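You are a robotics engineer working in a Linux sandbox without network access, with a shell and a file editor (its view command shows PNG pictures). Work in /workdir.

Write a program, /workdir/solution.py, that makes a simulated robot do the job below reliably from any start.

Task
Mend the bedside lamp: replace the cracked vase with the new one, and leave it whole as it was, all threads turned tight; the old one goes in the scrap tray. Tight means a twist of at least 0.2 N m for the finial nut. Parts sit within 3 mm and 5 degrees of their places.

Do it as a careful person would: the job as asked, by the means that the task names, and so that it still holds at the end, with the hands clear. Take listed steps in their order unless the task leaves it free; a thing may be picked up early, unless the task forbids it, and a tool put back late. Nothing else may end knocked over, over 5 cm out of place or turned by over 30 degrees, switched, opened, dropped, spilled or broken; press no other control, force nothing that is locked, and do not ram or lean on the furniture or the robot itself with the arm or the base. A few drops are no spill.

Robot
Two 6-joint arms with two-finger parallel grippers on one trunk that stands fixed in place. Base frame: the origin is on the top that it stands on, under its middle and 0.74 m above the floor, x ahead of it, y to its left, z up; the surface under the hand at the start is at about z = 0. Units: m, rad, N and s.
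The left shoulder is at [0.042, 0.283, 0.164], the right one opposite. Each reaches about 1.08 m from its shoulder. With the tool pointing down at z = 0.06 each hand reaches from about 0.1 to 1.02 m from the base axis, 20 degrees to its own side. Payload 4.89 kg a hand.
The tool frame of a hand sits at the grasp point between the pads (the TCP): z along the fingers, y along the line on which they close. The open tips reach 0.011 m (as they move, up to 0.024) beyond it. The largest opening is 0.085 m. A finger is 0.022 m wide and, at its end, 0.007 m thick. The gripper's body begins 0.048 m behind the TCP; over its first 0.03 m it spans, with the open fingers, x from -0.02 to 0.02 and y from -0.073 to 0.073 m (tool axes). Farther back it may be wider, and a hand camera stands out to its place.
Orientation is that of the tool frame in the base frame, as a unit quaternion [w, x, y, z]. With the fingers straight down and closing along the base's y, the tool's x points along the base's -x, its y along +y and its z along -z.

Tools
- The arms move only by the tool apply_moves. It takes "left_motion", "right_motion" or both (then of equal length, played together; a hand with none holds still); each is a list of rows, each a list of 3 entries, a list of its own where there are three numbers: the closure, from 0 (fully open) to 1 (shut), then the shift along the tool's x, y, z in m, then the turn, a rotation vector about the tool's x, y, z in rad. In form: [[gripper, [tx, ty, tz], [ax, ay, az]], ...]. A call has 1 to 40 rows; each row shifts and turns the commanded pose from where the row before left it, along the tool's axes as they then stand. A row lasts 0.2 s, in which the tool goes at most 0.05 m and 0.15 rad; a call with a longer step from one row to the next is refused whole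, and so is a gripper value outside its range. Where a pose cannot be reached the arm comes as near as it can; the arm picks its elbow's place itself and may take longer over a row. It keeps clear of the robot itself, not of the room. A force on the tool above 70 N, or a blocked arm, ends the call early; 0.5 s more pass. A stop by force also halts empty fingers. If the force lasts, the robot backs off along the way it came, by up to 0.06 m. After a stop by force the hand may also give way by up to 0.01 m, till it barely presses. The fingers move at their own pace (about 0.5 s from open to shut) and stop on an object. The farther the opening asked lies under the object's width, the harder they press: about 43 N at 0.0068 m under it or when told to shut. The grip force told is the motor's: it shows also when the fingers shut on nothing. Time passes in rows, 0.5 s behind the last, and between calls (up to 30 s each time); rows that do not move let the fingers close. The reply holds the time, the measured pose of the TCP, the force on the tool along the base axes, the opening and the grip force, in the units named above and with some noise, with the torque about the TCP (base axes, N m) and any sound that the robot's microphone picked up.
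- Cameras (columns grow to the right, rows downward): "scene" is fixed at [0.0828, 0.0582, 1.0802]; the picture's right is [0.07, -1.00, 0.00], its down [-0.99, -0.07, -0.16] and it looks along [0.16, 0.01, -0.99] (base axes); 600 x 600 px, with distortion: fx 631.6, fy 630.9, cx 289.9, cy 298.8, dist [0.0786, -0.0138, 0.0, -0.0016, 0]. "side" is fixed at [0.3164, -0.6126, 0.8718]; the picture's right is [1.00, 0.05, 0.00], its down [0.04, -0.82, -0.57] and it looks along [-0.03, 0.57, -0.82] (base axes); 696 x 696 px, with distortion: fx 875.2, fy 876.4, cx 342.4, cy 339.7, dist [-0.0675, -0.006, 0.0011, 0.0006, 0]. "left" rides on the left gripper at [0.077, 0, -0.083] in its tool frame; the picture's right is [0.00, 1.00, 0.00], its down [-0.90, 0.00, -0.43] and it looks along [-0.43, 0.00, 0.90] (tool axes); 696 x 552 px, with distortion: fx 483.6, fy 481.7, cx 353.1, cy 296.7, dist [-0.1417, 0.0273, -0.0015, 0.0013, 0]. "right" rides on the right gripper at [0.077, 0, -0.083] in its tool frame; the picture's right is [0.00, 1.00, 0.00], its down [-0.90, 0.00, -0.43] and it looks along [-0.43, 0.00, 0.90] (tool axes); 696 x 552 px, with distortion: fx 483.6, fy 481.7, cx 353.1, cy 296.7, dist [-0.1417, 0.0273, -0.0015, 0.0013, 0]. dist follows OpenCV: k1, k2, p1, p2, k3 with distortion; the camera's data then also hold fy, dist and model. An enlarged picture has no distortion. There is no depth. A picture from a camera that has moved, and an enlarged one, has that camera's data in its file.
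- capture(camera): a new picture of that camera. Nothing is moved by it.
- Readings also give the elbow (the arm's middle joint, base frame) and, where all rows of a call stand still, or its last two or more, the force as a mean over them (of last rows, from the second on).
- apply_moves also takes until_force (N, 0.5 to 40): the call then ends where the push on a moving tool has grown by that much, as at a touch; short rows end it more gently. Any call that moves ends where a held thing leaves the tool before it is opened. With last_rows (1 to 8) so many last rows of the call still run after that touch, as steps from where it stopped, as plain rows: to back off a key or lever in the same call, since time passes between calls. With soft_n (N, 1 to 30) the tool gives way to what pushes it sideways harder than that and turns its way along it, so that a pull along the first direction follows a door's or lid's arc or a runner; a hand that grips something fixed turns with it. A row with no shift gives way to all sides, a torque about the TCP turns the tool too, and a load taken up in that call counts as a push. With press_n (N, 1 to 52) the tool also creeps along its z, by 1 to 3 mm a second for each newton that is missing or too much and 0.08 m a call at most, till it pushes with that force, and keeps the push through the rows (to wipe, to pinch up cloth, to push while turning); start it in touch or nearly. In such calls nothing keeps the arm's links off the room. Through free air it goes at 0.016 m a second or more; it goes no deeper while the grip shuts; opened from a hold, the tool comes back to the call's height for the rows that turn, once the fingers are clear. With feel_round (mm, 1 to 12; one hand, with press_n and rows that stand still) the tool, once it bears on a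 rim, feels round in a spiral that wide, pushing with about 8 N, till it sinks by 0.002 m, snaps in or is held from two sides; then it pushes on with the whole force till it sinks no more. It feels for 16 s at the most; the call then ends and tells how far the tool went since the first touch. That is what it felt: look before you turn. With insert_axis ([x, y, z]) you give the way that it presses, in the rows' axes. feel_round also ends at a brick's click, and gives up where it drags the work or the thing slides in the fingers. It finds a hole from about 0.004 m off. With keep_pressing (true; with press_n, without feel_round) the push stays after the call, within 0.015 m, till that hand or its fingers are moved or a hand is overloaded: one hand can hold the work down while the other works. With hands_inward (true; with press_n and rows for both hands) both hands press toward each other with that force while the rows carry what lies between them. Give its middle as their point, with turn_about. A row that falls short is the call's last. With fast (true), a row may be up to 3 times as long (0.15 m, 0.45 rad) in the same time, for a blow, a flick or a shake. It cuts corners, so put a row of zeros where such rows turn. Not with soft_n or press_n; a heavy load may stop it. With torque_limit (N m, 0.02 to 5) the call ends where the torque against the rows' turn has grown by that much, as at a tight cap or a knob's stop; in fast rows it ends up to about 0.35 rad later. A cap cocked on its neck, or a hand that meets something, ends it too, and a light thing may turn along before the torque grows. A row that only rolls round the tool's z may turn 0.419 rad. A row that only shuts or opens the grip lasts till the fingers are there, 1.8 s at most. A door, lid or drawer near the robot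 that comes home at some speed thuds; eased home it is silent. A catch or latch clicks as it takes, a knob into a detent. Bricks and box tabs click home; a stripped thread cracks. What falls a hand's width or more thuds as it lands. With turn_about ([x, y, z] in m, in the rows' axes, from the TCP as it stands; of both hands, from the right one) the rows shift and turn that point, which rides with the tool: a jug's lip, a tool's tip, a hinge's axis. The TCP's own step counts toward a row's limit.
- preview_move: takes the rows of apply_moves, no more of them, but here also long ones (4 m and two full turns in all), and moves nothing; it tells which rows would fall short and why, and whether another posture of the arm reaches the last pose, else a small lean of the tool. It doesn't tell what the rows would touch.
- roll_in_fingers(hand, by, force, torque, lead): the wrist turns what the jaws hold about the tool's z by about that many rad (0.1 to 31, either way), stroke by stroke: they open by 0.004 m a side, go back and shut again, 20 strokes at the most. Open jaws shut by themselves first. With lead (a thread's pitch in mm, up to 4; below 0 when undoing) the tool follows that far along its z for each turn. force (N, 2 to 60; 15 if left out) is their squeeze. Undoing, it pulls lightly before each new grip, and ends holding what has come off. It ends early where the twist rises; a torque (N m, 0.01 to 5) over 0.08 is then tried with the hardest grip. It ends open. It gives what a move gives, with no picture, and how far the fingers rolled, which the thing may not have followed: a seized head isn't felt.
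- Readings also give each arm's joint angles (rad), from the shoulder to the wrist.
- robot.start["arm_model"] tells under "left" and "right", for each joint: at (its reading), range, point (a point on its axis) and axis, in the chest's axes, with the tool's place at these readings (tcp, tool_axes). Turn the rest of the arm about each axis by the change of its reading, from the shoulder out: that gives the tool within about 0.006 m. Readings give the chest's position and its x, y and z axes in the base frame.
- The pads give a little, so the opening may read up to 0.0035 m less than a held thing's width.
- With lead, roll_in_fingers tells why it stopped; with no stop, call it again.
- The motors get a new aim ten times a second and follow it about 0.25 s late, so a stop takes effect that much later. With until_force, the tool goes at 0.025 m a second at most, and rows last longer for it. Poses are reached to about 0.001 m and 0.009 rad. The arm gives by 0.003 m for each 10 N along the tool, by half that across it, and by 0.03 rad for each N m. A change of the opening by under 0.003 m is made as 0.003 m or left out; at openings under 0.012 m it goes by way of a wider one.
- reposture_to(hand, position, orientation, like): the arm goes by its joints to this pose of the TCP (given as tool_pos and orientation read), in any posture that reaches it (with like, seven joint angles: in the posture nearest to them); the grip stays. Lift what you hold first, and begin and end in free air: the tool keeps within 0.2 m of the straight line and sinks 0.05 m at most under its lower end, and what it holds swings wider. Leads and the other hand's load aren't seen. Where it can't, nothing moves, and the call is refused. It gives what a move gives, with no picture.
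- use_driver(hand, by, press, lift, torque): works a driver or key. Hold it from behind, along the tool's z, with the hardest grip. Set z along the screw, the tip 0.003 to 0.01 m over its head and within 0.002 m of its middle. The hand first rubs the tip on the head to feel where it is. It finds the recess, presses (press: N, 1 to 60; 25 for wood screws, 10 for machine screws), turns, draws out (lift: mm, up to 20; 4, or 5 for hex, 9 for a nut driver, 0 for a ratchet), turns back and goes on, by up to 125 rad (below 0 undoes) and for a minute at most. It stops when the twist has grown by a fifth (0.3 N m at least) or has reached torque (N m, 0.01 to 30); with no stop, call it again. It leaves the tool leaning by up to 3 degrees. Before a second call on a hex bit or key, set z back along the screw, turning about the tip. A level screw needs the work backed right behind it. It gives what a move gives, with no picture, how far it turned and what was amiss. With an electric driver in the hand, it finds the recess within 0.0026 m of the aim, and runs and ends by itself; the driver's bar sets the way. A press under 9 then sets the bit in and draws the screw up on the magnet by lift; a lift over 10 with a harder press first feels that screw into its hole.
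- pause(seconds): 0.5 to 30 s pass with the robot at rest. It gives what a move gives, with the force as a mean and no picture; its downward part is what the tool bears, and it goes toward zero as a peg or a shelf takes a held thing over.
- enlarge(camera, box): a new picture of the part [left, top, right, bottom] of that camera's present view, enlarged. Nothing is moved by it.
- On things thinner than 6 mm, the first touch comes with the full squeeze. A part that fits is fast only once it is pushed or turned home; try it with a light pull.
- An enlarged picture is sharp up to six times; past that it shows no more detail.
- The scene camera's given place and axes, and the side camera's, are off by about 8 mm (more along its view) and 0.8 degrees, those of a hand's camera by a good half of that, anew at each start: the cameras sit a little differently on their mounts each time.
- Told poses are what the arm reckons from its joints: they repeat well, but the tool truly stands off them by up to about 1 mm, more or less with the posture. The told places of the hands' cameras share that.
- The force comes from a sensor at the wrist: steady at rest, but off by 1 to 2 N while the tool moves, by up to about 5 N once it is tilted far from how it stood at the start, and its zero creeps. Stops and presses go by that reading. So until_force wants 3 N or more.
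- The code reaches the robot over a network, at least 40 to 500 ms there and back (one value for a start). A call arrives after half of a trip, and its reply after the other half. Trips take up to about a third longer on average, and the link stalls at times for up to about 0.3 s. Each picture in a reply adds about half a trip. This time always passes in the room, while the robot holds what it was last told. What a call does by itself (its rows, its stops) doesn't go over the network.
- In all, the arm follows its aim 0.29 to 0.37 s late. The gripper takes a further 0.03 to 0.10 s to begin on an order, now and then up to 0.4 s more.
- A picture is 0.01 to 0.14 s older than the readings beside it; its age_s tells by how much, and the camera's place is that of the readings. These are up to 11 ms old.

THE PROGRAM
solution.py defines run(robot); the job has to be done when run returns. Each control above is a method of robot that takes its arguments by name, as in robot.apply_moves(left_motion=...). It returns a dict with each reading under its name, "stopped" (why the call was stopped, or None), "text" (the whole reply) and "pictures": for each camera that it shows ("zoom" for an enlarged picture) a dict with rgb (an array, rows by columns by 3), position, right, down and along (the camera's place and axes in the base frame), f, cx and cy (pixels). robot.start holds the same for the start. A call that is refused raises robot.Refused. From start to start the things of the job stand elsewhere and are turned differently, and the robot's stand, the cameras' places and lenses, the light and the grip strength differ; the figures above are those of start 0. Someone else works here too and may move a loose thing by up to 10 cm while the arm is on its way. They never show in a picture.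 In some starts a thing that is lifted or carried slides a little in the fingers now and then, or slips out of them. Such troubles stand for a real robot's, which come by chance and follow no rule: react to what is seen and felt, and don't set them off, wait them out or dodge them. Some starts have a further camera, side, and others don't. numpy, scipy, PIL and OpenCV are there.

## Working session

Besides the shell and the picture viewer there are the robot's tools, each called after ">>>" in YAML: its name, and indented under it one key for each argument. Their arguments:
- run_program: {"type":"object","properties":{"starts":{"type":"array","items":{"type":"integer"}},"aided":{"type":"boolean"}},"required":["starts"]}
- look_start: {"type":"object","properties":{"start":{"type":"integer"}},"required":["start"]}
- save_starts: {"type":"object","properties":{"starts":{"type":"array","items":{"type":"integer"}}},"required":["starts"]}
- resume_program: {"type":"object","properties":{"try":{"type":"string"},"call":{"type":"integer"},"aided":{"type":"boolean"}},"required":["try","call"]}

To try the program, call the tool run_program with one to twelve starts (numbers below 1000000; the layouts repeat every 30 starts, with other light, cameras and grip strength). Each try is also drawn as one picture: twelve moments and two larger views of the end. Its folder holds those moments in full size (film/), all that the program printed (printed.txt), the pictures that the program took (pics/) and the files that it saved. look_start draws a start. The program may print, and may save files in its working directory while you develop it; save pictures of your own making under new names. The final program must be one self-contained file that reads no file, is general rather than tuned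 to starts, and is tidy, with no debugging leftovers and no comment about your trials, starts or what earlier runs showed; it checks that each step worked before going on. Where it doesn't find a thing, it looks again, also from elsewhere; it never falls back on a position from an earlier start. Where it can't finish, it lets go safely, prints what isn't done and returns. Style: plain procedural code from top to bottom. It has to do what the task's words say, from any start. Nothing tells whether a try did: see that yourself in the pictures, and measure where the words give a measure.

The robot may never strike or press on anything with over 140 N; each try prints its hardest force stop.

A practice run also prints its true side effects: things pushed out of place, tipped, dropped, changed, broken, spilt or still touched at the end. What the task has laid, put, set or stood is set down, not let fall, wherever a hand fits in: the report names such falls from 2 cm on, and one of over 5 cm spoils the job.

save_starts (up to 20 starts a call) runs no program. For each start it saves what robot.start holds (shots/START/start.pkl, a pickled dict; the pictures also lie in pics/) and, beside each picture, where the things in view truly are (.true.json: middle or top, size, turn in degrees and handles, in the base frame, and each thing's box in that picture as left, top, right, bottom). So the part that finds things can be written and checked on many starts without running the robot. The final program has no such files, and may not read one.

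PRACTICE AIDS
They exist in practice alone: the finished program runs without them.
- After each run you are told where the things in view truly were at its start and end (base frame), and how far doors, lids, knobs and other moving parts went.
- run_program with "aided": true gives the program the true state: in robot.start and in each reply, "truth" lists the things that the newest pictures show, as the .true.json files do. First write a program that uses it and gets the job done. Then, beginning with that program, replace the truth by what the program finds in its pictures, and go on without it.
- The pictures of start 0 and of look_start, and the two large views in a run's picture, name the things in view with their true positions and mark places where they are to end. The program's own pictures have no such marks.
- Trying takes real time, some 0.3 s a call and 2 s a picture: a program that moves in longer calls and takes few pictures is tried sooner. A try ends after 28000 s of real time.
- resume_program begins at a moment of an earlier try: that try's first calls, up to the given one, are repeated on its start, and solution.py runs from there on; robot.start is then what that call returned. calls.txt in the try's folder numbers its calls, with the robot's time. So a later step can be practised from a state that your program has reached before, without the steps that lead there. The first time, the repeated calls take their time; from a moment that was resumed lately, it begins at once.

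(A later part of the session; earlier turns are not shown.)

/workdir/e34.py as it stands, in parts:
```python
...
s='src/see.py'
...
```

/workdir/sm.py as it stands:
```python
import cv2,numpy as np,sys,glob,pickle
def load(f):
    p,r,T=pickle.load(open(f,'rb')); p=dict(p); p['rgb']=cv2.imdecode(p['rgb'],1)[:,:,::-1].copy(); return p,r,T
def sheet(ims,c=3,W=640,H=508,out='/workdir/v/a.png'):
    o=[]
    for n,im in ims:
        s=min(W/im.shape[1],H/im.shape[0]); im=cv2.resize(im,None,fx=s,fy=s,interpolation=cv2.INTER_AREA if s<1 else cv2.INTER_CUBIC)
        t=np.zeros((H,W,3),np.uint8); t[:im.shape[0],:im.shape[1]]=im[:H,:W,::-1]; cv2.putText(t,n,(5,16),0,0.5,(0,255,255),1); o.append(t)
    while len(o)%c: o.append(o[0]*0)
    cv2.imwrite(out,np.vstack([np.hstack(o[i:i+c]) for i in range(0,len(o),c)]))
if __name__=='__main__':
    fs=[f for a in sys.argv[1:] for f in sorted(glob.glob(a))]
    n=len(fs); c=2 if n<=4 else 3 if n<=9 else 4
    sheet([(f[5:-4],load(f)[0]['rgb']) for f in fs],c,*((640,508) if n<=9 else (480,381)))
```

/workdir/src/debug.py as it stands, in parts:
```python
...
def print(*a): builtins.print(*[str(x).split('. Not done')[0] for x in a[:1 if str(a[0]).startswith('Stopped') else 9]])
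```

>>> run_program:
  starts: [17,20,21,22,23,24,25,26,27,28,29]
  aided: true

```text
start 17: the program ran to its end; ended at 633 s after 383 calls; force stops 0; side effects: none; picture: runs/024_start17/film.png
truly, at the start (base frame, m): new vase middle [0.255, 0.227, 0.043], turned -142.0 degrees; brass vase cap middle [0.275, 0.1, 0.116], turned -90.0 degrees; opal diffuser middle [0.275, 0.1, 0.158], turned -90.0 degrees; pleated bedside shade middle [0.275, 0.1, 0.161], turned -90.0 degrees; finial nut middle [0.275, 0.1, 0.224], turned -90.0 degrees; cracked vase middle [0.275, 0.1, 0.067], turned -90.0 degrees; old scrap top [0.353, -0.204, 0.004], turned -94.0 degrees; leaflet middle [0.528, 0.148, 0.133], turned -90.0 degrees
truly, at the end (base frame, m): new vase middle [0.274, 0.1, 0.067], turned -94.0 degrees; brass vase cap middle [0.275, 0.1, 0.116], turned -115.0 degrees; opal diffuser middle [0.275, 0.1, 0.158], turned -89.0 degrees; pleated bedside shade middle [0.275, 0.101, 0.161], turned -90.0 degrees; finial nut middle [0.275, 0.1, 0.224], turned 61.0 degrees; cracked vase middle [0.352, -0.202, 0.047], turned 164.0 degrees; old scrap top [0.353, -0.204, 0.004], turned -94.0 degrees; weighted lamp foot middle [0.275, 0.1, 0.109], turned -90.0 degrees; leaflet middle [0.528, 0.148, 0.133], turned -90.0 degrees
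The lamp is mended and the cracked vase is in the scrap tray.
cpu 85 restage:('new vase',)@253 moved:cap@359 seen_in_place-no:cap@359 TTrue

start 20: the program ran to its end; ended at 615 s after 362 calls; force stops 0; side effects: none; picture: runs/024_start20/film.png
truly, at the start (base frame, m): new vase middle [0.228, 0.226, 0.043], turned -22.0 degrees; opal diffuser middle [0.275, 0.1, 0.158], turned -90.0 degrees; pleated bedside shade middle [0.275, 0.1, 0.161], turned -90.0 degrees; finial nut middle [0.275, 0.1, 0.224], turned -90.0 degrees; old scrap top [0.257, -0.205, 0.004], turned -82.0 degrees; leaflet middle [0.567, 0.2, 0.133], turned -85.0 degrees
truly, at the end (base frame, m): new vase middle [0.275, 0.1, 0.067], turned -20.0 degrees; brass vase cap middle [0.275, 0.1, 0.116], turned -90.0 degrees; opal diffuser middle [0.275, 0.1, 0.158], turned -172.0 degrees; pleated bedside shade middle [0.275, 0.099, 0.161], turned -93.0 degrees; finial nut middle [0.275, 0.1, 0.224], turned 63.0 degrees; cracked vase middle [0.259, -0.206, 0.047], turned -9.0 degrees; old scrap top [0.257, -0.205, 0.004], turned -82.0 degrees; weighted lamp foot middle [0.275, 0.1, 0.109], turned -90.0 degrees; leaflet middle [0.567, 0.2, 0.133], turned -85.0 degrees
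The lamp is mended and the cracked vase is in the scrap tray.
cpu 64 peck1:new TFalse TTrue

start 21: the program ran to its end; ended at 610 s after 352 calls; force stops 0; side effects: none; picture: runs/024_start21/film.png
truly, at the start (base frame, m): new vase middle [0.115, 0.166, 0.043], turned -45.0 degrees; brass vase cap middle [0.275, 0.1, 0.116], turned -90.0 degrees; opal diffuser middle [0.275, 0.1, 0.158], turned -90.0 degrees; pleated bedside shade middle [0.275, 0.1, 0.161], turned -90.0 degrees; finial nut middle [0.275, 0.1, 0.224], turned -90.0 degrees; cracked vase middle [0.275, 0.1, 0.067], turned -90.0 degrees; old scrap top [0.257, -0.141, 0.004], turned -109.0 degrees; leaflet middle [0.52, 0.194, 0.133], turned -104.0 degrees
truly, at the end (base frame, m): new vase middle [0.274, 0.1, 0.067], turned -97.0 degrees; brass vase cap middle [0.274, 0.1, 0.116], turned -53.0 degrees; opal diffuser middle [0.274, 0.1, 0.158], turned -89.0 degrees; pleated bedside shade middle [0.274, 0.101, 0.161], turned -91.0 degrees; finial nut middle [0.274, 0.1, 0.224], turned 48.0 degrees; cracked vase middle [0.259, -0.142, 0.047], turned -15.0 degrees; old scrap top [0.257, -0.141, 0.004], turned -109.0 degrees; weighted lamp foot middle [0.274, 0.1, 0.109], turned -90.0 degrees; leaflet middle [0.52, 0.194, 0.133], turned -104.0 degrees; scrap tray middle [0.257, -0.141, 0.015], turned -109.0 degrees
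The lamp is mended and the cracked vase is in the scrap tray.
cpu 59 peck3:cap TTrue

start 22: the program ran to its end; ended at 670 s after 363 calls; force stops 0; side effects: none; picture: runs/024_start22/film.png
truly, at the start (base frame, m): new vase middle [0.105, 0.198, 0.043], turned 123.0 degrees; opal diffuser middle [0.325, 0.05, 0.158], turned -90.0 degrees; pleated bedside shade middle [0.325, 0.05, 0.161], turned -90.0 degrees; finial nut middle [0.325, 0.05, 0.224], turned -90.0 degrees; cracked vase middle [0.325, 0.05, 0.067], turned -90.0 degrees; old scrap top [0.325, -0.329, 0.004], turned -62.0 degrees; leaflet middle [0.581, 0.148, 0.133], turned -99.0 degrees
truly, at the end (base frame, m): new vase middle [0.325, 0.05, 0.067], turned 71.0 degrees; brass vase cap middle [0.325, 0.05, 0.116], turned -87.0 degrees; opal diffuser middle [0.325, 0.05, 0.158], turned -89.0 degrees; pleated bedside shade middle [0.325, 0.049, 0.161], turned -90.0 degrees; finial nut middle [0.325, 0.05, 0.224], turned 52.0 degrees; cracked vase middle [0.324, -0.332, 0.047], turned 110.0 degrees; old scrap top [0.325, -0.329, 0.004], turned -62.0 degrees; weighted lamp foot middle [0.325, 0.05, 0.109], turned -90.0 degrees; leaflet middle [0.581, 0.148, 0.133], turned -99.0 degrees
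The lamp is mended and the cracked vase is in the scrap tray.
cpu 61 peck3:cap TTrue

start 23: the program ran to its end; ended at 619 s after 336 calls; force stops 0; side effects: none; picture: runs/024_start23/film.png
truly, at the start (base frame, m): new vase middle [0.19, 0.248, 0.043], turned 55.0 degrees; opal diffuser middle [0.275, 0.0, 0.158], turned -90.0 degrees; pleated bedside shade middle [0.275, 0.0, 0.161], turned -90.0 degrees; finial nut middle [0.275, 0.0, 0.224], turned -90.0 degrees; cracked vase middle [0.275, 0.0, 0.067], turned -90.0 degrees; old scrap top [0.264, -0.31, 0.004], turned -72.0 degrees; leaflet middle [0.577, -0.021, 0.133], turned -90.0 degrees
truly, at the end (base frame, m): new vase middle [0.275, 0.001, 0.067], turned -2.0 degrees; brass vase cap middle [0.275, 0.0, 0.116], turned -86.0 degrees; opal diffuser middle [0.275, 0.001, 0.158], turned -90.0 degrees; pleated bedside shade middle [0.274, 0.0, 0.161], turned -90.0 degrees; finial nut middle [0.275, 0.0, 0.224], turned 52.0 degrees; cracked vase middle [0.265, -0.31, 0.047], turned 80.0 degrees; old scrap top [0.264, -0.31, 0.004], turned -72.0 degrees; weighted lamp foot middle [0.275, 0.0, 0.109], turned -90.0 degrees; leaflet middle [0.577, -0.021, 0.133], turned -90.0 degrees
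The lamp is mended and the cracked vase is in the scrap tray.
cpu 62 TTrue

start 24: the program ran to its end; ended at 584 s after 349 calls; force stops 0; side effects: none; picture: runs/024_start24/film.png
truly, at the start (base frame, m): new vase middle [0.202, 0.157, 0.043], turned -27.0 degrees; brass vase cap middle [0.275, 0.0, 0.116], turned -90.0 degrees; opal diffuser middle [0.275, 0.0, 0.158], turned -90.0 degrees; pleated bedside shade middle [0.275, 0.0, 0.161], turned -90.0 degrees; finial nut middle [0.275, 0.0, 0.224], turned -90.0 degrees; cracked vase middle [0.275, 0.0, 0.067], turned -90.0 degrees; old scrap top [0.274, -0.198, 0.004], turned -72.0 degrees; leaflet middle [0.516, -0.068, 0.133], turned -97.0 degrees
truly, at the end (base frame, m): new vase middle [0.275, 0.0, 0.067], turned -68.0 degrees; brass vase cap middle [0.275, 0.0, 0.116], turned -86.0 degrees; opal diffuser middle [0.275, -0.001, 0.158], turned -87.0 degrees; pleated bedside shade middle [0.275, -0.001, 0.161], turned -91.0 degrees; finial nut middle [0.275, 0.0, 0.224], turned 155.0 degrees; cracked vase middle [0.276, -0.197, 0.047], turned 119.0 degrees; old scrap top [0.274, -0.198, 0.004], turned -72.0 degrees; weighted lamp foot middle [0.275, 0.0, 0.109], turned -90.0 degrees; leaflet middle [0.516, -0.068, 0.133], turned -97.0 degrees; scrap tray middle [0.274, -0.198, 0.015], turned -72.0 degrees
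The lamp is mended and the cracked vase is in the scrap tray.
cpu 57 peck1:cap TTrue

start 25: the program ran to its end; ended at 653 s after 372 calls; force stops 0; side effects: none; picture: runs/024_start25/film.png
truly, at the start (base frame, m): new vase middle [0.205, 0.086, 0.043], turned 121.0 degrees; brass vase cap middle [0.325, 0.0, 0.116], turned -90.0 degrees; opal diffuser middle [0.325, 0.0, 0.158], turned -90.0 degrees; pleated bedside shade middle [0.325, 0.0, 0.161], turned -90.0 degrees; finial nut middle [0.325, 0.0, 0.224], turned -90.0 degrees; cracked vase middle [0.325, 0.0, 0.067], turned -90.0 degrees; old scrap top [0.342, -0.361, 0.004], turned -58.0 degrees; leaflet middle [0.602, -0.016, 0.133], turned -91.0 degrees; weighted lamp foot middle [0.325, 0.0, 0.109], turned -90.0 degrees
truly, at the end (base frame, m): new vase middle [0.325, -0.002, 0.067], turned 136.0 degrees; brass vase cap middle [0.325, -0.002, 0.116], turned -91.0 degrees; opal diffuser middle [0.324, -0.002, 0.158], turned -127.0 degrees; pleated bedside shade middle [0.324, -0.002, 0.161], turned -92.0 degrees; finial nut middle [0.324, -0.002, 0.224], turned 46.0 degrees; cracked vase middle [0.345, -0.363, 0.047], turned 155.0 degrees; old scrap top [0.342, -0.361, 0.004], turned -58.0 degrees; weighted lamp foot middle [0.324, -0.002, 0.109], turned -92.0 degrees; leaflet middle [0.602, -0.016, 0.133], turned -91.0 degrees
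The lamp is mended and the cracked vase is in the scrap tray.
cpu 60 peck3:cap peck2:sha TTrue

start 26: the program ran to its end; ended at 716 s after 385 calls; force stops 0; side effects: none; picture: runs/024_start26/film.png
truly, at the start (base frame, m): new vase middle [0.223, 0.184, 0.043], turned 159.0 degrees; brass vase cap middle [0.225, 0.05, 0.116], turned -90.0 degrees; opal diffuser middle [0.225, 0.05, 0.158], turned -90.0 degrees; pleated bedside shade middle [0.225, 0.05, 0.161], turned -90.0 degrees; finial nut middle [0.225, 0.05, 0.224], turned -90.0 degrees; cracked vase middle [0.225, 0.05, 0.067], turned -90.0 degrees; old scrap top [0.198, -0.191, 0.004], turned -81.0 degrees; leaflet middle [0.501, -0.065, 0.133], turned -89.0 degrees
truly, at the end (base frame, m): new vase middle [0.225, 0.051, 0.067], turned 91.0 degrees; brass vase cap middle [0.225, 0.051, 0.116], turned -89.0 degrees; opal diffuser middle [0.225, 0.05, 0.158], turned -90.0 degrees; pleated bedside shade middle [0.225, 0.05, 0.161], turned -92.0 degrees; finial nut middle [0.225, 0.05, 0.224], turned 51.0 degrees; cracked vase middle [0.197, -0.19, 0.047], turned -12.0 degrees; old scrap top [0.198, -0.191, 0.004], turned -81.0 degrees; weighted lamp foot middle [0.225, 0.05, 0.109], turned -90.0 degrees; leaflet middle [0.501, -0.065, 0.133], turned -89.0 degrees; scrap tray middle [0.198, -0.191, 0.015], turned -81.0 degrees
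The lamp is mended and the cracked vase is in the scrap tray.
cpu 68 restage:('new vase',)@296 TTrue

start 27: the program ran to its end; ended at 716 s after 361 calls; force stops 0; side effects: none; picture: runs/024_start27/film.png
truly, at the start (base frame, m): new vase middle [0.251, 0.306, 0.043], turned 142.0 degrees; opal diffuser middle [0.325, 0.15, 0.158], turned -90.0 degrees; pleated bedside shade middle [0.325, 0.15, 0.161], turned -90.0 degrees; finial nut middle [0.325, 0.15, 0.224], turned -90.0 degrees; cracked vase middle [0.325, 0.15, 0.067], turned -90.0 degrees; old scrap top [0.371, -0.225, 0.004], turned -109.0 degrees; leaflet middle [0.571, 0.254, 0.133], turned -80.0 degrees; weighted lamp foot middle [0.325, 0.15, 0.109], turned -90.0 degrees
truly, at the end (base frame, m): new vase middle [0.325, 0.148, 0.067], turned 129.0 degrees; brass vase cap middle [0.325, 0.148, 0.116], turned -37.0 degrees; opal diffuser middle [0.325, 0.149, 0.158], turned -90.0 degrees; pleated bedside shade middle [0.325, 0.148, 0.161], turned -92.0 degrees; finial nut middle [0.325, 0.149, 0.224], turned 59.0 degrees; cracked vase middle [0.374, -0.226, 0.047], turned 160.0 degrees; old scrap top [0.371, -0.225, 0.004], turned -109.0 degrees; weighted lamp foot middle [0.325, 0.149, 0.109], turned -91.0 degrees; leaflet middle [0.571, 0.254, 0.133], turned -80.0 degrees
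The lamp is mended and the cracked vase is in the scrap tray.
cpu 67 peck1:new moved:cap@396 seen_in_place-no:cap@396 TTrue

start 28: the program ran to its end; ended at 769 s after 387 calls; force stops 0; side effects: none; picture: runs/024_start28/film.png
truly, at the start (base frame, m): new vase middle [0.232, 0.285, 0.043], turned 20.0 degrees; brass vase cap middle [0.275, 0.15, 0.116], turned -90.0 degrees; opal diffuser middle [0.275, 0.15, 0.158], turned -90.0 degrees; pleated bedside shade middle [0.275, 0.15, 0.161], turned -90.0 degrees; finial nut middle [0.275, 0.15, 0.224], turned -90.0 degrees; cracked vase middle [0.275, 0.15, 0.067], turned -90.0 degrees; old scrap top [0.334, -0.207, 0.004], turned -87.0 degrees; leaflet middle [0.494, 0.201, 0.133], turned -92.0 degrees
truly, at the end (base frame, m): new vase middle [0.275, 0.151, 0.067], turned 22.0 degrees; brass vase cap middle [0.276, 0.151, 0.116], turned -90.0 degrees; opal diffuser middle [0.276, 0.15, 0.158], turned -89.0 degrees; pleated bedside shade middle [0.276, 0.15, 0.161], turned -89.0 degrees; finial nut middle [0.275, 0.15, 0.224], turned 65.0 degrees; cracked vase middle [0.328, -0.202, 0.047], turned 163.0 degrees; old scrap top [0.334, -0.207, 0.004], turned -87.0 degrees; weighted lamp foot middle [0.275, 0.15, 0.109], turned -90.0 degrees; leaflet middle [0.494, 0.201, 0.133], turned -92.0 degrees
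The lamp is mended and the cracked vase is in the scrap tray.
cpu 58 slid:old vase@288 moved:old vase@310 peck3:cap peck3:dif TTrue

start 29: the program ran to its end; ended at 683 s after 375 calls; force stops 0; side effects: none; picture: runs/024_start29/film.png
truly, at the start (base frame, m): new vase middle [0.379, 0.227, 0.043], turned -82.0 degrees; brass vase cap middle [0.275, 0.1, 0.116], turned -90.0 degrees; opal diffuser middle [0.275, 0.1, 0.158], turned -90.0 degrees; pleated bedside shade middle [0.275, 0.1, 0.161], turned -90.0 degrees; finial nut middle [0.275, 0.1, 0.224], turned -90.0 degrees; cracked vase middle [0.275, 0.1, 0.067], turned -90.0 degrees; old scrap top [0.288, -0.22, 0.004], turned -114.0 degrees; leaflet middle [0.571, 0.012, 0.133], turned -85.0 degrees
truly, at the end (base frame, m): new vase middle [0.275, 0.1, 0.067], turned -109.0 degrees; brass vase cap middle [0.275, 0.1, 0.116], turned -89.0 degrees; opal diffuser middle [0.275, 0.1, 0.158], turned -91.0 degrees; pleated bedside shade middle [0.274, 0.1, 0.161], turned -91.0 degrees; finial nut middle [0.275, 0.1, 0.224], turned 54.0 degrees; cracked vase middle [0.29, -0.221, 0.047], turned 153.0 degrees; old scrap top [0.288, -0.22, 0.004], turned -114.0 degrees; weighted lamp foot middle [0.275, 0.1, 0.109], turned -90.0 degrees; leaflet middle [0.571, 0.012, 0.133], turned -85.0 degrees
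The lamp is mended and the cracked vase is in the scrap tray.
cpu 67 moved:finial@521 seen_in_place-no:finial@521 give_up_hold:finial@545 TTrue
```

```bash
cd /workdir && ls; ls v runs | head -100; ls runs/024_start24 | head -20; cat shots/24/pics/*scene*.true.json | head -c 3000
```

```text
an.py
dev.py
e30.py
e31.py
e32.py
e33.py
e34.py
e35.py
e36.py
ed.py
lg.sh
lib0.py
m.py
mk.sh
mkdrop.py
mont.py
off.py
old
pics
pk.py
prof.py
rodstat.py
runs
shots
simpk.py
sm.py
solution.py
src
src_bak_020
src_bak_023
start0
summ.py
t1.py
t10.py
t11.py
t12.py
t13.py
t2.py
t20.py
t21.py
t22.py
t23.py
t24.py
t25.py
t26.py
t27.py
t28.py
t3.py
t4.py
t5.py
t6.py
t7.py
t8.py
t9.py
tf.py
tl.py
v
runs:
003_start0
004_start0
005_start0
006_start0
007_start0
008_start0
009_start1
009_start2
010_start1
011_start1
011_start10
011_start11
011_start12
011_start2
011_start3
011_start4
011_start5
011_start6
011_start7
011_start8
011_start9
012_start1
013_start1
014_start13
014_start14
014_start15
014_start16
014_start17
014_start18
014_start19
014_start20
015_start3
015_start4
015_start7
016_start0
016_start1
016_start2
016_start3
016_start4
016_start5
016_start6
016_start7
016_start8
016_start9
017_start0
017_start1
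017_start2
017_start3
017_start4
017_start5
017_start6
017_start7
017_start8
017_start9
018_start10
018_start11
018_start12
018_start13
018_start14
018_start15
018_start16
018_start17
018_start18
018_start19
019_start10
019_start11
019_start12
019_start13
019_start14
019_start15
019_start16
019_start17
019_start18
019_start19
020_start10
020_start11
020_start12
020_start13
020_start14
020_start15
020_start16
020_start17
020_start18
020_start19
021_start10
021_start11
021_start12
021_start13
021_start14
021_start15
021_start16
021_start17
021_start18
021_start19
021_start20
021_start21
022_start10
022_start11
022_start12
calls.txt
film
film.png
log.txt
pics
printed.txt
s001_right_.pkl
s002_right_.pkl
s003_right_.pkl
s004_right_.pkl
s005_right_.pkl
s006_right_.pkl
s007_right_.pkl
s008_right_.pkl
s009_right_.pkl
s010_right_.pkl
s011_right_.pkl
s012_right_.pkl
s013_right_.pkl
s014_right_.pkl
{"time_s": 0.0, "things": [{"name": "new vase", "centre": [0.202, 0.157, 0.043], "size": [0.057, 0.054, 0.085], "yaw": -27.0, "tilt": 0, "foot_top_z": [0.0, 0.085], "box": [229, 315, 265, 350]}, {"name": "brass vase cap", "centre": [0.275, 0.0, 0.116], "size": [0.042, 0.04, 0.014], "yaw": -90.0, "tilt": 0, "foot_top_z": [0.109, 0.123]}, {"name": "opal diffuser", "centre": [0.275, 0.0, 0.158], "size": [0.048, 0.046, 0.07], "yaw": -90.0, "tilt": 0, "foot_top_z": [0.123, 0.193], "box": [331, 271, 367, 305]}, {"name": "pleated bedside shade", "centre": [0.275, 0.0, 0.161], "size": [0.174, 0.174, 0.096], "yaw": -90.0, "tilt": 0, "foot_top_z": [0.113, 0.209], "box": [289, 229, 406, 346]}, {"name": "finial nut", "centre": [0.275, 0.0, 0.224], "size": [0.027, 0.027, 0.03], "yaw": -90.0, "tilt": 0, "foot_top_z": [0.209, 0.239], "box": [342, 278, 362, 299]}, {"name": "cracked vase", "centre": [0.275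, 0.0, 0.067], "size": [0.057, 0.054, 0.085], "yaw": -90.0, "tilt": 0, "foot_top_z": [0.024, 0.109], "box": [327, 270, 349, 306]}, {"name": "old scrap", "top": [0.274, -0.198, 0.004], "size": [0.144, 0.124], "yaw": -72.0}, {"name": "leaflet", "centre": [0.516, -0.068, 0.133], "size": [0.42, 0.193, 0.265], "yaw": -97.0, "tilt": 0, "foot_top_z": [0.0, 0.265], "box": [249, 26, 591, 216]}]}
```

View /workdir/runs/024_start24/film.png

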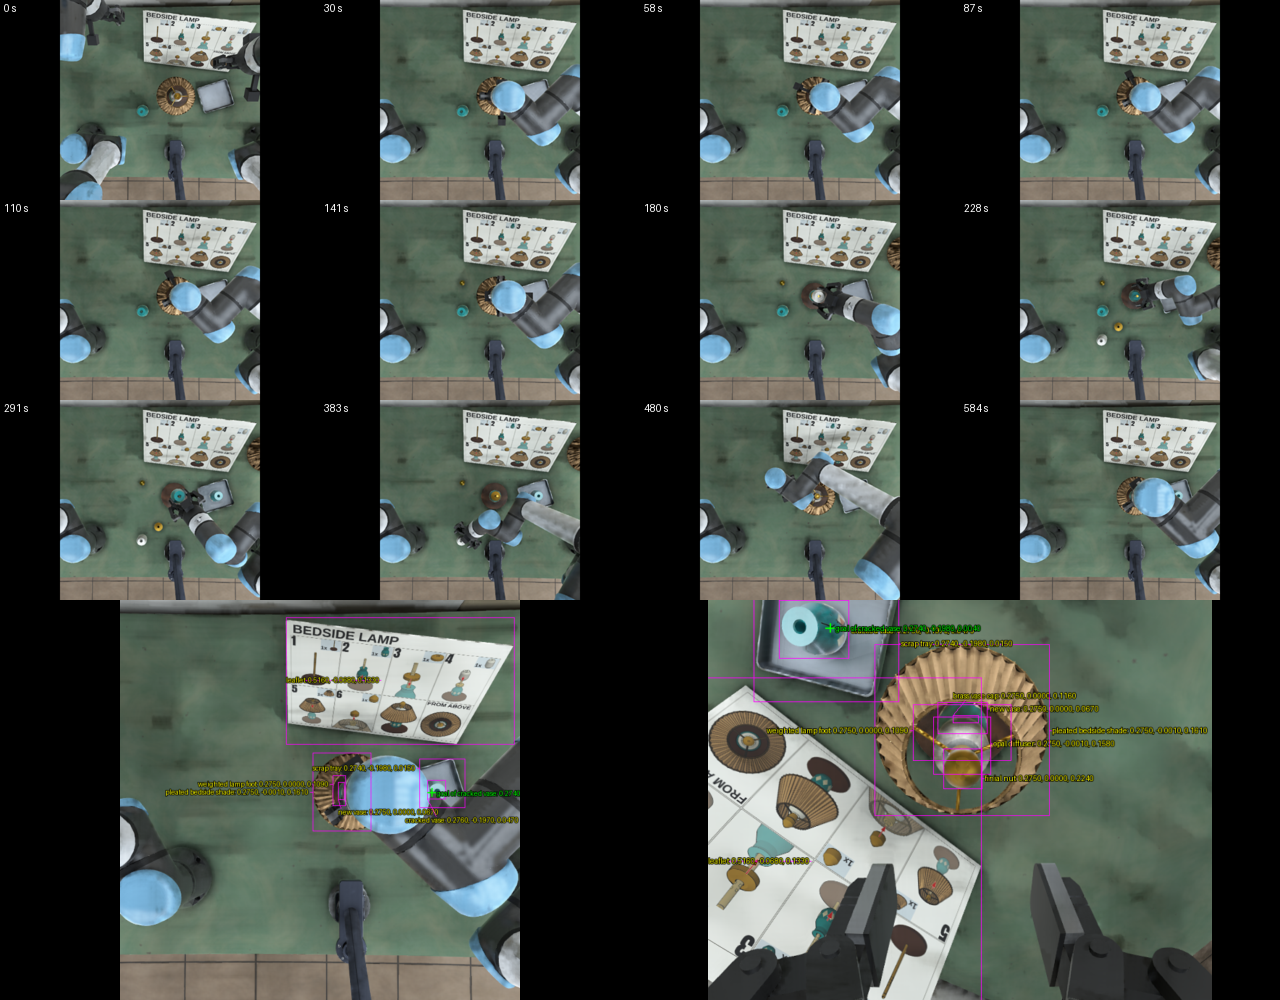

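```bash
cd /workdir && grep -n "view[0-9]* #\|> bring" runs/024_start24/log.txt | cut -c1-60 | sed -n 1,70p | tr '\n' ';' ; python3 sm.py runs/024_start24/s00[12]_*.pkl runs/024_start24/s02[5-6]_*.pkl  runs/024_start24/s03[1-5]_*.pkl
```

```text
7:  10.6    view1 #6;10:  13.0    view2 #9;13:  16.0    view3 #12;18:  18.7     view4 #15;21:  22.8     view5 #18;24:  26.1     view6 #21;27:  29.8     view7 #24;30:  33.2     view8 #27;35:  33.2 > bring finial set_aside;40:  38.7     view9 #30;94: 126.2    view10 #74;99: 131.1     view11 #77;106: 138.8     view12 #83;109: 138.8 > bring shade set_aside;114: 141.5     view13 #86;122: 150.8    view14 #92;127: 157.8     view15 #95;134: 165.6     view16 #101;137: 165.6 > bring diffuser set_aside;142: 169.9     view17 #104;151: 180.3    view18 #111;156: 185.9     view19 #114;163: 193.5     view20 #120;166: 193.5 > bring cap set_aside;171: 197.1     view21 #123;181: 208.9    view22 #131;186: 213.3     view23 #134;193: 220.7     view24 #140;196: 220.7 > bring old vase scrap;201: 223.5     view25 #143;211: 236.5    view26 #151;216: 244.1     view27 #154;218: 244.1     view28 #155;222: 246.2     view29 #157;229: 254.5     view30 #163;232: 254.5 > bring new vase thread;237: 260.7      view31 #166;241: 264.9      view32 #169;249: 271.2     view33 #172;253: 275.6     view34 #174;260: 281.2    view35 #179;265: 287.4     view36 #182;267: 287.4     view37 #183;275: 294.8     view38 #188;279: 298.3     view39 #190;285: 309.6     view40 #195;288: 309.6 > bring cap thread;293: 314.3      view41 #198;297: 319.5      view42 #201;305: 322.3     view43 #204;309: 326.6     view44 #206;316: 331.8    view45 #211;321: 336.1     view46 #214;323: 336.1     view47 #215;333: 345.9     view48 #223;343: 353.1     view49 #229;347: 358.9     view50 #231;353: 363.3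     view51 #236;356: 363.3 > bring diffuser thread;361: 366.8      view52 #239;365: 371.6      view53 #242;373: 375.7     view54 #245;377: 380.1     view55 #247;386: 387.1    view56 #254;391: 392.8     view57 #257;393: 392.8     view58 #258;405: 409.0     view59 #268;408: 409.0 > bring shade thread;413: 413.0      view60 #271;417: 420.0      view61 #274;
```

View /workdir/v/a.png

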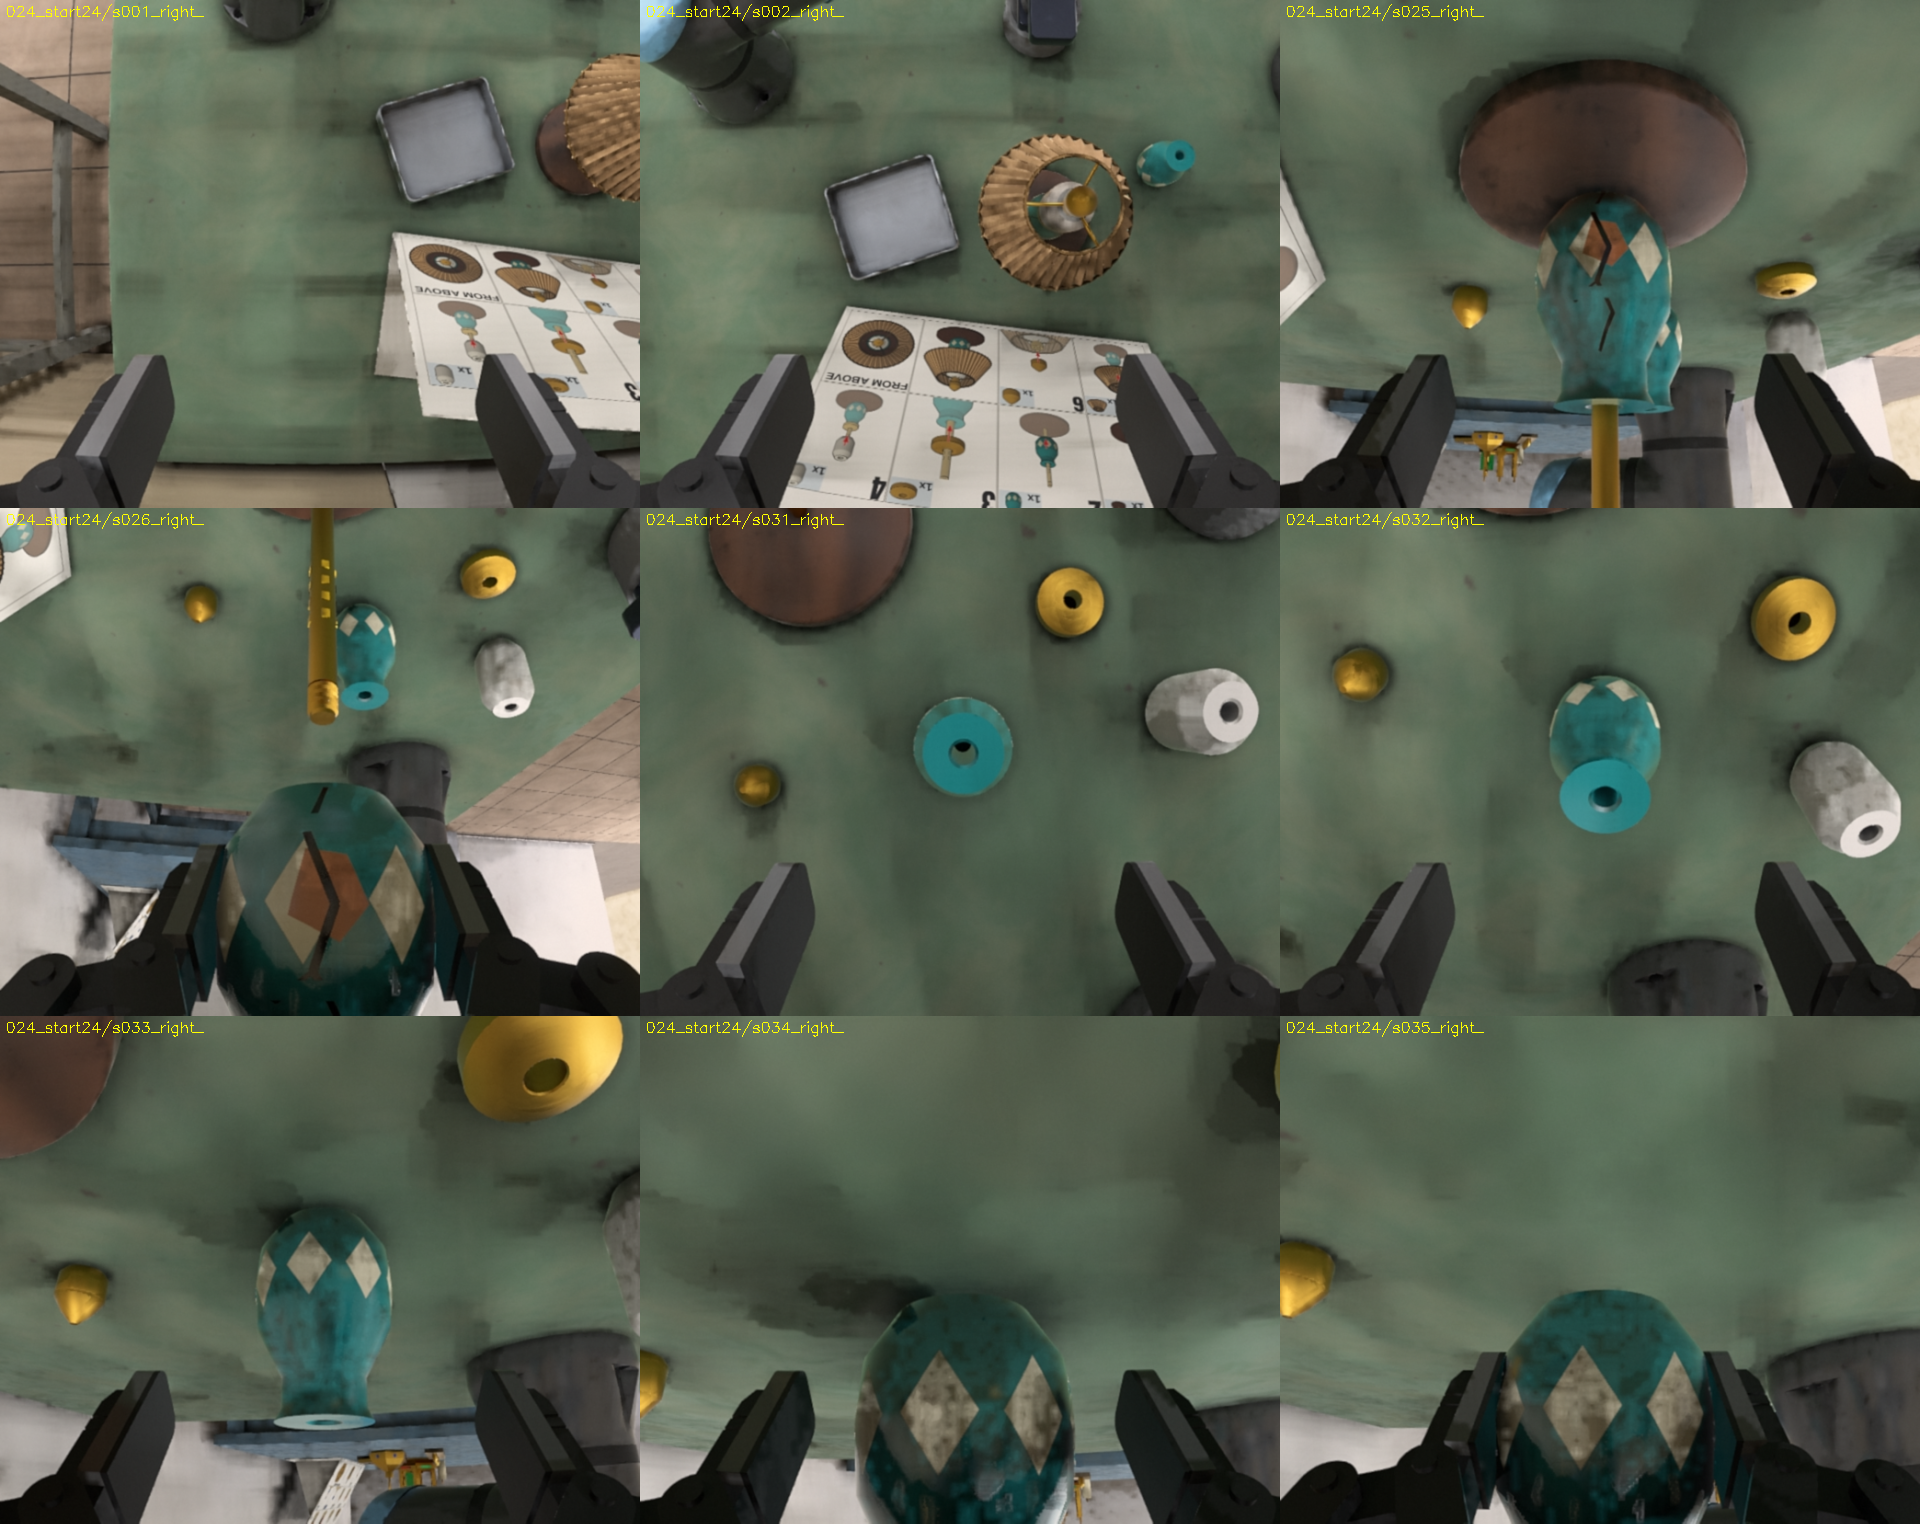

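```bash
cd /workdir && cat > t4.py <<'E'
import pickle,glob,sys,re,numpy as np
for run in sorted(sum([glob.glob('runs/%s*'%a) for a in sys.argv[1:]],[])):
    L=open(run+'/log.txt').read().split('\n'); ctx={}; cur=''
    for l in L:
        if '> bring' in l: cur=l.split('> bring')[1]
        m=re.search(r' view(\d+) #',l)
        if m: ctx[int(m.group(1))]=cur
    last=None; out=[]
    for f in sorted(glob.glob(run+'/s*.pkl')):
        p,r,T=pickle.load(open(f,'rb')); k=int(f.split('/s')[-1][:3])
        if 'foot' in T:
            c=(round(T['foot']['centre'][0]*1000),round(T['foot']['centre'][1]*1000),T['foot']['yaw'])
            if c!=last: out.append('%s@%d%s'%(c,k,ctx.get(k,'')[:14]))
            last=c
    print(run[5:],' | '.join(out))
E
python3 t4.py 024 023
```

```text
023_start10 (325, 100, -90.0)@3
023_start11 (275, 100, -90.0)@3
023_start12 (325, 50, -90.0)@3
023_start13 (275, 100, -90.0)@3
023_start14 (275, 50, -90.0)@3 | (275, 51, -91.0)@89 finial screw_
023_start15 (275, 100, -90.0)@3
023_start16 (275, 100, -90.0)@1 | (274, 100, -90.0)@102 finial screw_
023_start17 (275, 100, -90.0)@3
023_start18 (325, 100, -90.0)@1
023_start19 (275, 0, -90.0)@1
024_start17 (275, 100, -90.0)@3
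024_start20 (275, 100, -90.0)@3
024_start21 (275, 100, -90.0)@3 | (274, 100, -90.0)@71 finial screw_
024_start22 (325, 50, -90.0)@3
024_start23 (275, 0, -90.0)@4
024_start24 (275, 0, -90.0)@4
024_start25 (325, 0, -90.0)@1 | (324, -2, -92.0)@75 finial screw_
024_start26 (225, 50, -90.0)@3
024_start27 (325, 150, -90.0)@1 | (325, 149, -91.0)@76 finial screw_
024_start28 (275, 150, -90.0)@3
024_start29 (275, 100, -90.0)@3
```

```bash
cd /workdir && grep -n "> screw_on" runs/024_start25/log.txt runs/024_start27/log.txt; awk '/> screw_on/{f=1} f' runs/024_start25/log.txt | cut -c1-190
```

```text
runs/024_start25/log.txt:516: 547.7  > screw_on finial
runs/024_start27/log.txt:503: 602.2  > screw_on finial
 547.7  > screw_on finial
 547.7   route [0.3238, -0.0019, 0.2738, 3.5335, -0.0019] -> [0.13, 0.27, 0.27]
 554.6     #334 r [0.3233, -0.0014, 0.2722, 3.5321, -0.0082] F[0.1, 0.5, -1.2] T-0.01 w0.0268 
 554.6     view74 #335
 554.6   still_held right -> True err [-0.0, -0.5, -0.6] tilt 0
 554.6   likeliest_shift () -> [0.0, 0.0, 0.0]
 556.1     #336 r [0.3239, -0.0012, 0.2725, 3.5321, 0.0039] F[-0.1, 0.1, -0.9] T0.0 w0.0268 
 558.0     #337 r [0.3241, -0.0022, 0.2503, 3.5301, -0.0043] F[-0.2, 0.5, -0.6] T0.0 w0.0268 
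 559.1     #338 r [0.3242, -0.0022, 0.25, 3.5301, -0.0063] F[-0.4, 0.2, -0.9] T0.02 w0.0268 
 560.1     #339 r [0.3232, -0.0019, 0.2494, 3.5403, 0.002] F[-0.3, 0.2, -0.6] T0.0 w0.0268 
 561.2     #340 r [0.3238, -0.0015, 0.2504, 3.5301, 0.002] F[-0.3, 0.4, -0.9] T0.0 w0.0268 
 563.3     #341 r [0.325, -0.0005, 0.2425, 3.5301, 0.0] F[3.5, 3.3, -2.6] T0.0 w0.0268 STOP[stopped in row 7 (right hand): the force on the tool changed by as muc] 
 563.3   lower right 0.014 -> True
 568.0     #342 r [0.3248, -0.0005, 0.2411, -2.0621, -0.0096] F[4.2, 5.1, 1.8] T0.02 w0.0268 
 569.0     #343 r [0.325, -0.0005, 0.2411, -2.0621, -0.0089] F[2.3, 5.2, -1.2] T0.0 w0.0268 
 570.1     #344 r [0.3242, -0.0011, 0.2413, -2.0621, -0.0123] F[2.6, 4.5, -5.9] T0.0 w0.0268 
 571.2     #345 r [0.3243, -0.0011, 0.2413, -2.0621, -0.0123] F[2.9, 5.1, -3.4] T-0.01 w0.0268 
 571.2   on_thread  -> True
 575.6     #346 r [0.3234, -0.0016, 0.241, 3.5281, -0.0012] F[-0.4, 0.2, -0.1] T-0.01 w0.0384 
 577.3     #347 r [0.3233, -0.0011, 0.2413, 3.5238, 0.0008] F[-0.8, 2.9, -0.3] T0.0 w0.0264 
 583.8     #348 r [0.3239, -0.0021, 0.2398, -2.0621, -0.0017] F[-1.3, 1.2, 0.2] T0.01 w0.0264 
 587.8     #349 r [0.3238, -0.002, 0.2401, 3.5423, -0.0043] F[-0.3, 0.1, -0.1] T-0.01 w0.0376 
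 589.5     #350 r [0.3236, -0.0011, 0.2403, 3.5403, -0.0031] F[-1.3, 2.9, -0.2] T-0.01 w0.0268 
 596.1     #351 r [0.3239, -0.0019, 0.2388, -2.0683, -0.0017] F[-1.0, 1.3, 0.0] T0.01 w0.0268 
 600.4     #352 r [0.3239, -0.0018, 0.2385, 3.5321, -0.0031] F[-0.6, 0.5, -0.3] T-0.01 w0.0379 
 602.0     #353 r [0.3239, -0.0012, 0.2388, 3.5282, -0.0035] F[-1.5, 2.9, -0.1] T-0.02 w0.0268 
 608.5     #354 r [0.3242, -0.0014, 0.2372, -2.0594, 0.0] F[-0.6, 1.6, 0.2] T0.01 w0.0268 
 612.6     #355 r [0.3241, -0.0013, 0.2368, 3.5281, 0.0016] F[-0.2, 0.4, 0.0] T0.0 w0.0379 
 614.2     #356 r [0.324, -0.001, 0.2373, 3.5258, -0.0008] F[-0.8, 2.3, 0.1] T-0.01 w0.0268 
 620.8     #357 r [0.3243, -0.0015, 0.236, -2.0621, 0.001] F[2.8, 2.7, 0.0] T0.03 w0.0268 
 624.8     #358 r [0.3239, -0.0015, 0.2358, 3.534, 0.0016] F[0.0, 0.2, 0.0] T-0.02 w0.0379 
 626.5     #359 r [0.3239, -0.0013, 0.236, 3.5301, -0.0004] F[-0.7, 0.6, 0.7] T-0.02 w0.0264 
 633.1     #360 r [0.3241, -0.0015, 0.2346, -2.0666, -0.0007] F[0.4, 0.7, -0.1] T0.03 w0.0264 
 637.3     #361 r [0.3241, -0.0013, 0.2345, 3.536, -0.0027] F[-0.1, 0.3, -0.5] T-0.01 w0.0384 
 639.0     #362 r [0.324, -0.0011, 0.2347, 3.5321, -0.0031] F[-0.5, 1.2, 0.3] T0.01 w0.0268 
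 643.1     #363 r [0.3246, -0.0016, 0.2338, 0.4579, 0.0097] F[-0.4, 1.8, 0.6] T-0.31 w0.0264 STOP[stopped in row 17 (right hand): the torque grew by the amount asked; t] 
 643.1   > tighten 0.234
 644.6      #364 r [0.3247, -0.0016, 0.2338, 0.4725, 0.0093] F[-0.2, 0.5, 0.0] T0.01 w0.0379 
 646.2      #365 r [0.3247, -0.0016, 0.234, 0.4725, 0.0093] F[-0.5, -0.5, 1.4] T-0.12 w0.0260 
 647.6      #366 r [0.3248, -0.0016, 0.2339, 0.4497, 0.0097] F[0.1, 0.9, -0.1] T-0.29 w0.0264 STOP[stopped in row 4 (right hand): the torque grew by the amount asked; th] 
 649.1     #367 r [0.3247, -0.0016, 0.2338, 0.4579, 0.0097] F[-0.3, 0.4, -0.3] T-0.02 w0.0499 
 650.6     #369 r [0.3237, -0.0025, 0.3142, 0.4579, 0.0121] F[-0.4, 0.7, -0.4] T-0.02 w0.0499 
 650.6     view75 #370
 650.6     rod finial ev 0.70 match 0.89 dz 1.2
 650.6   on_rod finial view75 -> ([0.3239, -0.0023, 0.2102],ax[0.0, 0.0, 1.0])
 650.6 route [0.3237, -0.0025, 0.38, 0.4579, 0.0121] -> [0.38]
 652.5   #372 r [0.3237, -0.0023, 0.3797, 0.4579, 0.0097] F[0.1, 0.0, -0.5] T-0.02 w0.0499 
```

```bash
cd /workdir && for s in 17 20 21 22 23 24 25 26 27 28 29; do grep -h "calibrate_on_lamp  ->" runs/024_start$s/log.txt | cut -c30-150; done; cat > t5.py <<'E'
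import pickle,glob,sys,re,numpy as np
np.set_printoptions(precision=1,suppress=True)
for run in sorted(sum([glob.glob('runs/%s*'%a) for a in sys.argv[1:]],[])):
    last=None; out=[]
    for f in sorted(glob.glob(run+'/s*.pkl')):
        p,r,T=pickle.load(open(f,'rb')); k=int(f.split('/s')[-1][:3]); th=r['state']['things']
        if 'foot' in th and 'foot' in T:
            if last is None: t0=np.array(T['foot']['centre'][:2])
            c=tuple(np.round((th['foot'][0][:2]-t0)*1000,1).tolist())
            if c!=last: out.append('%s@%d'%(c,k))
            last=c
    # felt positions: pose at the seat
    L=open(run+'/log.txt').read().split('\n'); sh=[]; cur=None
    for l in L:
        if '> thread' in l or '> screw_on' in l: sh.append(None)
        m=re.search(r'likeliest_shift .* -> \[(.*), (.*), ',l)
        if m: sh[-1]=(round(float(m.group(1))*1000,1),round(float(m.group(2))*1000,1))
    print(run[5:],' | '.join(out),'  shifts',sh)
E
python3 t5.py 024 023
```

```text
 True mount [-4.2 -4.8 -6.1 -5.7 -2.9 -1.4] lamp [0.27458069 0.10006132 0.        ]
 True mount [-1.4 -2.9  0.9  0.8 -5.2  2.7] lamp [0.27584637 0.10006848 0.        ]
 True mount [ 1.1 -1.  -6.1 -7.   7.7 -0.7] lamp [0.27432432 0.0999241  0.        ]
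 True mount [ 1.5 -2.3 -0.4  3.8  7.   1.9] lamp [0.32479732 0.04908812 0.        ]
 True mount [ 2.4  0.6 -2.4 -4.3  2.6 -5.4] lamp [ 2.74928040e-01 -6.46737333e-05  0.00000000e+00]
 True mount [-0.7 -1.7 -1.2 -3.3  6.3  1.6] lamp [ 2.74822168e-01 -5.36855458e-05  0.00000000e+00]
 True mount [ 1.3 -0.4  3.4  1.3  1.8  1. ] lamp [ 0.3249606  -0.00061122  0.        ]
 True mount [ -0.3   1.   -4.5 -10.1  -0.9  -4.4] lamp [0.22450721 0.04949677 0.        ]
 True mount [ -1.9  -5.8  -0.1 -10.7   5.2  -2. ] lamp [0.32531724 0.14955157 0.        ]
 True mount [  2.1  -1.3  -5.2 -10.3  -1.5   1.9] lamp [0.27491412 0.15027473 0.        ]
 True mount [  4.    1.1  -2.9 -10.8  -2.7  -2.6] lamp [0.27519764 0.09992801 0.        ]
023_start10 (-0.2, 0.3)@9   shifts [(0.0, 0.0), (0.0, 0.0), (0.0, 0.0), (0.0, 0.0), (0.0, 0.0)]
023_start11 (0.4, -0.3)@9   shifts [(-0.3, 0.0), (-0.3, -0.5), (0.0, 0.0), (0.0, 0.0), None, (0.0, 0.0)]
023_start12 (-0.0, -0.4)@9   shifts [(0.0, 0.0), (-0.3, 0.0), (0.0, 0.0), (0.0, 0.0), (0.0, 0.0)]
023_start13 (-0.1, 0.1)@9   shifts [(0.0, 0.0), (-0.3, -0.5), (0.0, 0.0), (0.0, 0.0), (0.0, 0.0)]
023_start14 (-0.2, -0.8)@9 | (1.2, 0.6)@38   shifts [(-2.0, -1.0), (-1.3, -0.7), (-1.0, -1.0), (-0.5, -1.7), (0.0, 0.0)]
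023_start15 (0.1, -1.4)@9   shifts [(0.0, 0.0), (0.0, 0.0), (0.0, 0.0), (0.0, 0.0), (0.0, 0.0)]
023_start16 (-0.7, -0.1)@9   shifts [(0.0, 0.0), (0.0, 0.0), (0.0, 0.0), (0.0, 0.0), (0.0, 0.0)]
023_start17 (-0.4, 0.1)@9   shifts []
023_start18 (0.7, -0.4)@9   shifts [(0.0, 0.0), (-0.7, -2.0), (0.0, 0.0), (0.0, 0.0), (0.0, 0.0)]
023_start19 (-0.3, -0.0)@9   shifts [(-0.5, -1.7), (0.0, 0.0), (0.0, 0.0), (0.0, 0.0), (0.0, 0.0), (0.0, 0.0)]
024_start17 (-0.4, 0.1)@9   shifts [(0.0, 0.0), (0.0, 0.0), (0.0, 0.0), (0.0, 0.0), (0.0, 0.0)]
024_start20 (0.8, 0.1)@9   shifts [(0.0, 0.0), (0.0, 0.0), (0.0, 0.0), (0.0, 0.0), (0.0, 0.0)]
024_start21 (-0.7, -0.1)@9   shifts [(0.0, 0.0), (-0.7, -1.0), (0.0, 0.0), (0.0, 0.0), (0.0, 0.0)]
024_start22 (-0.2, -0.9)@9   shifts [(0.0, 0.0), (-0.3, -0.7), (0.0, 0.0), (0.0, 0.0), (0.0, 0.0)]
024_start23 (-0.1, -0.1)@9   shifts [(0.0, 0.0), (0.0, 0.0), (0.0, 0.0), (0.0, 0.0), (0.0, 0.0)]
024_start24 (-0.2, -0.1)@9   shifts [(0.0, 0.0), (-0.3, 0.0), (0.0, 0.0), (0.0, 0.0), (0.0, 0.0)]
024_start25 (-0.0, -0.6)@9 | (-1.6, -2.0)@59   shifts [(0.0, 0.0), (-0.3, -0.5), (0.0, 0.0), (0.5, 1.0), (0.0, 0.0)]
024_start26 (-0.5, -0.5)@9   shifts [(0.0, 0.0), (0.0, 0.0), (0.0, 0.0), (0.0, 0.0), (0.0, 0.0)]
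024_start27 (0.3, -0.4)@9   shifts [(0.0, 0.0), (0.0, 0.0), (0.0, 0.0), (0.0, 0.0), (0.0, 0.0)]
024_start28 (-0.1, 0.3)@9   shifts [(0.0, 0.0), (-1.0, -0.5), (0.0, -1.0), (0.0, 0.0), (0.0, 0.0)]
024_start29 (0.2, -0.1)@9   shifts [(0.0, 0.0), (0.0, 0.0), (0.0, 0.0), (0.0, 0.0), (0.0, 0.0)]
```

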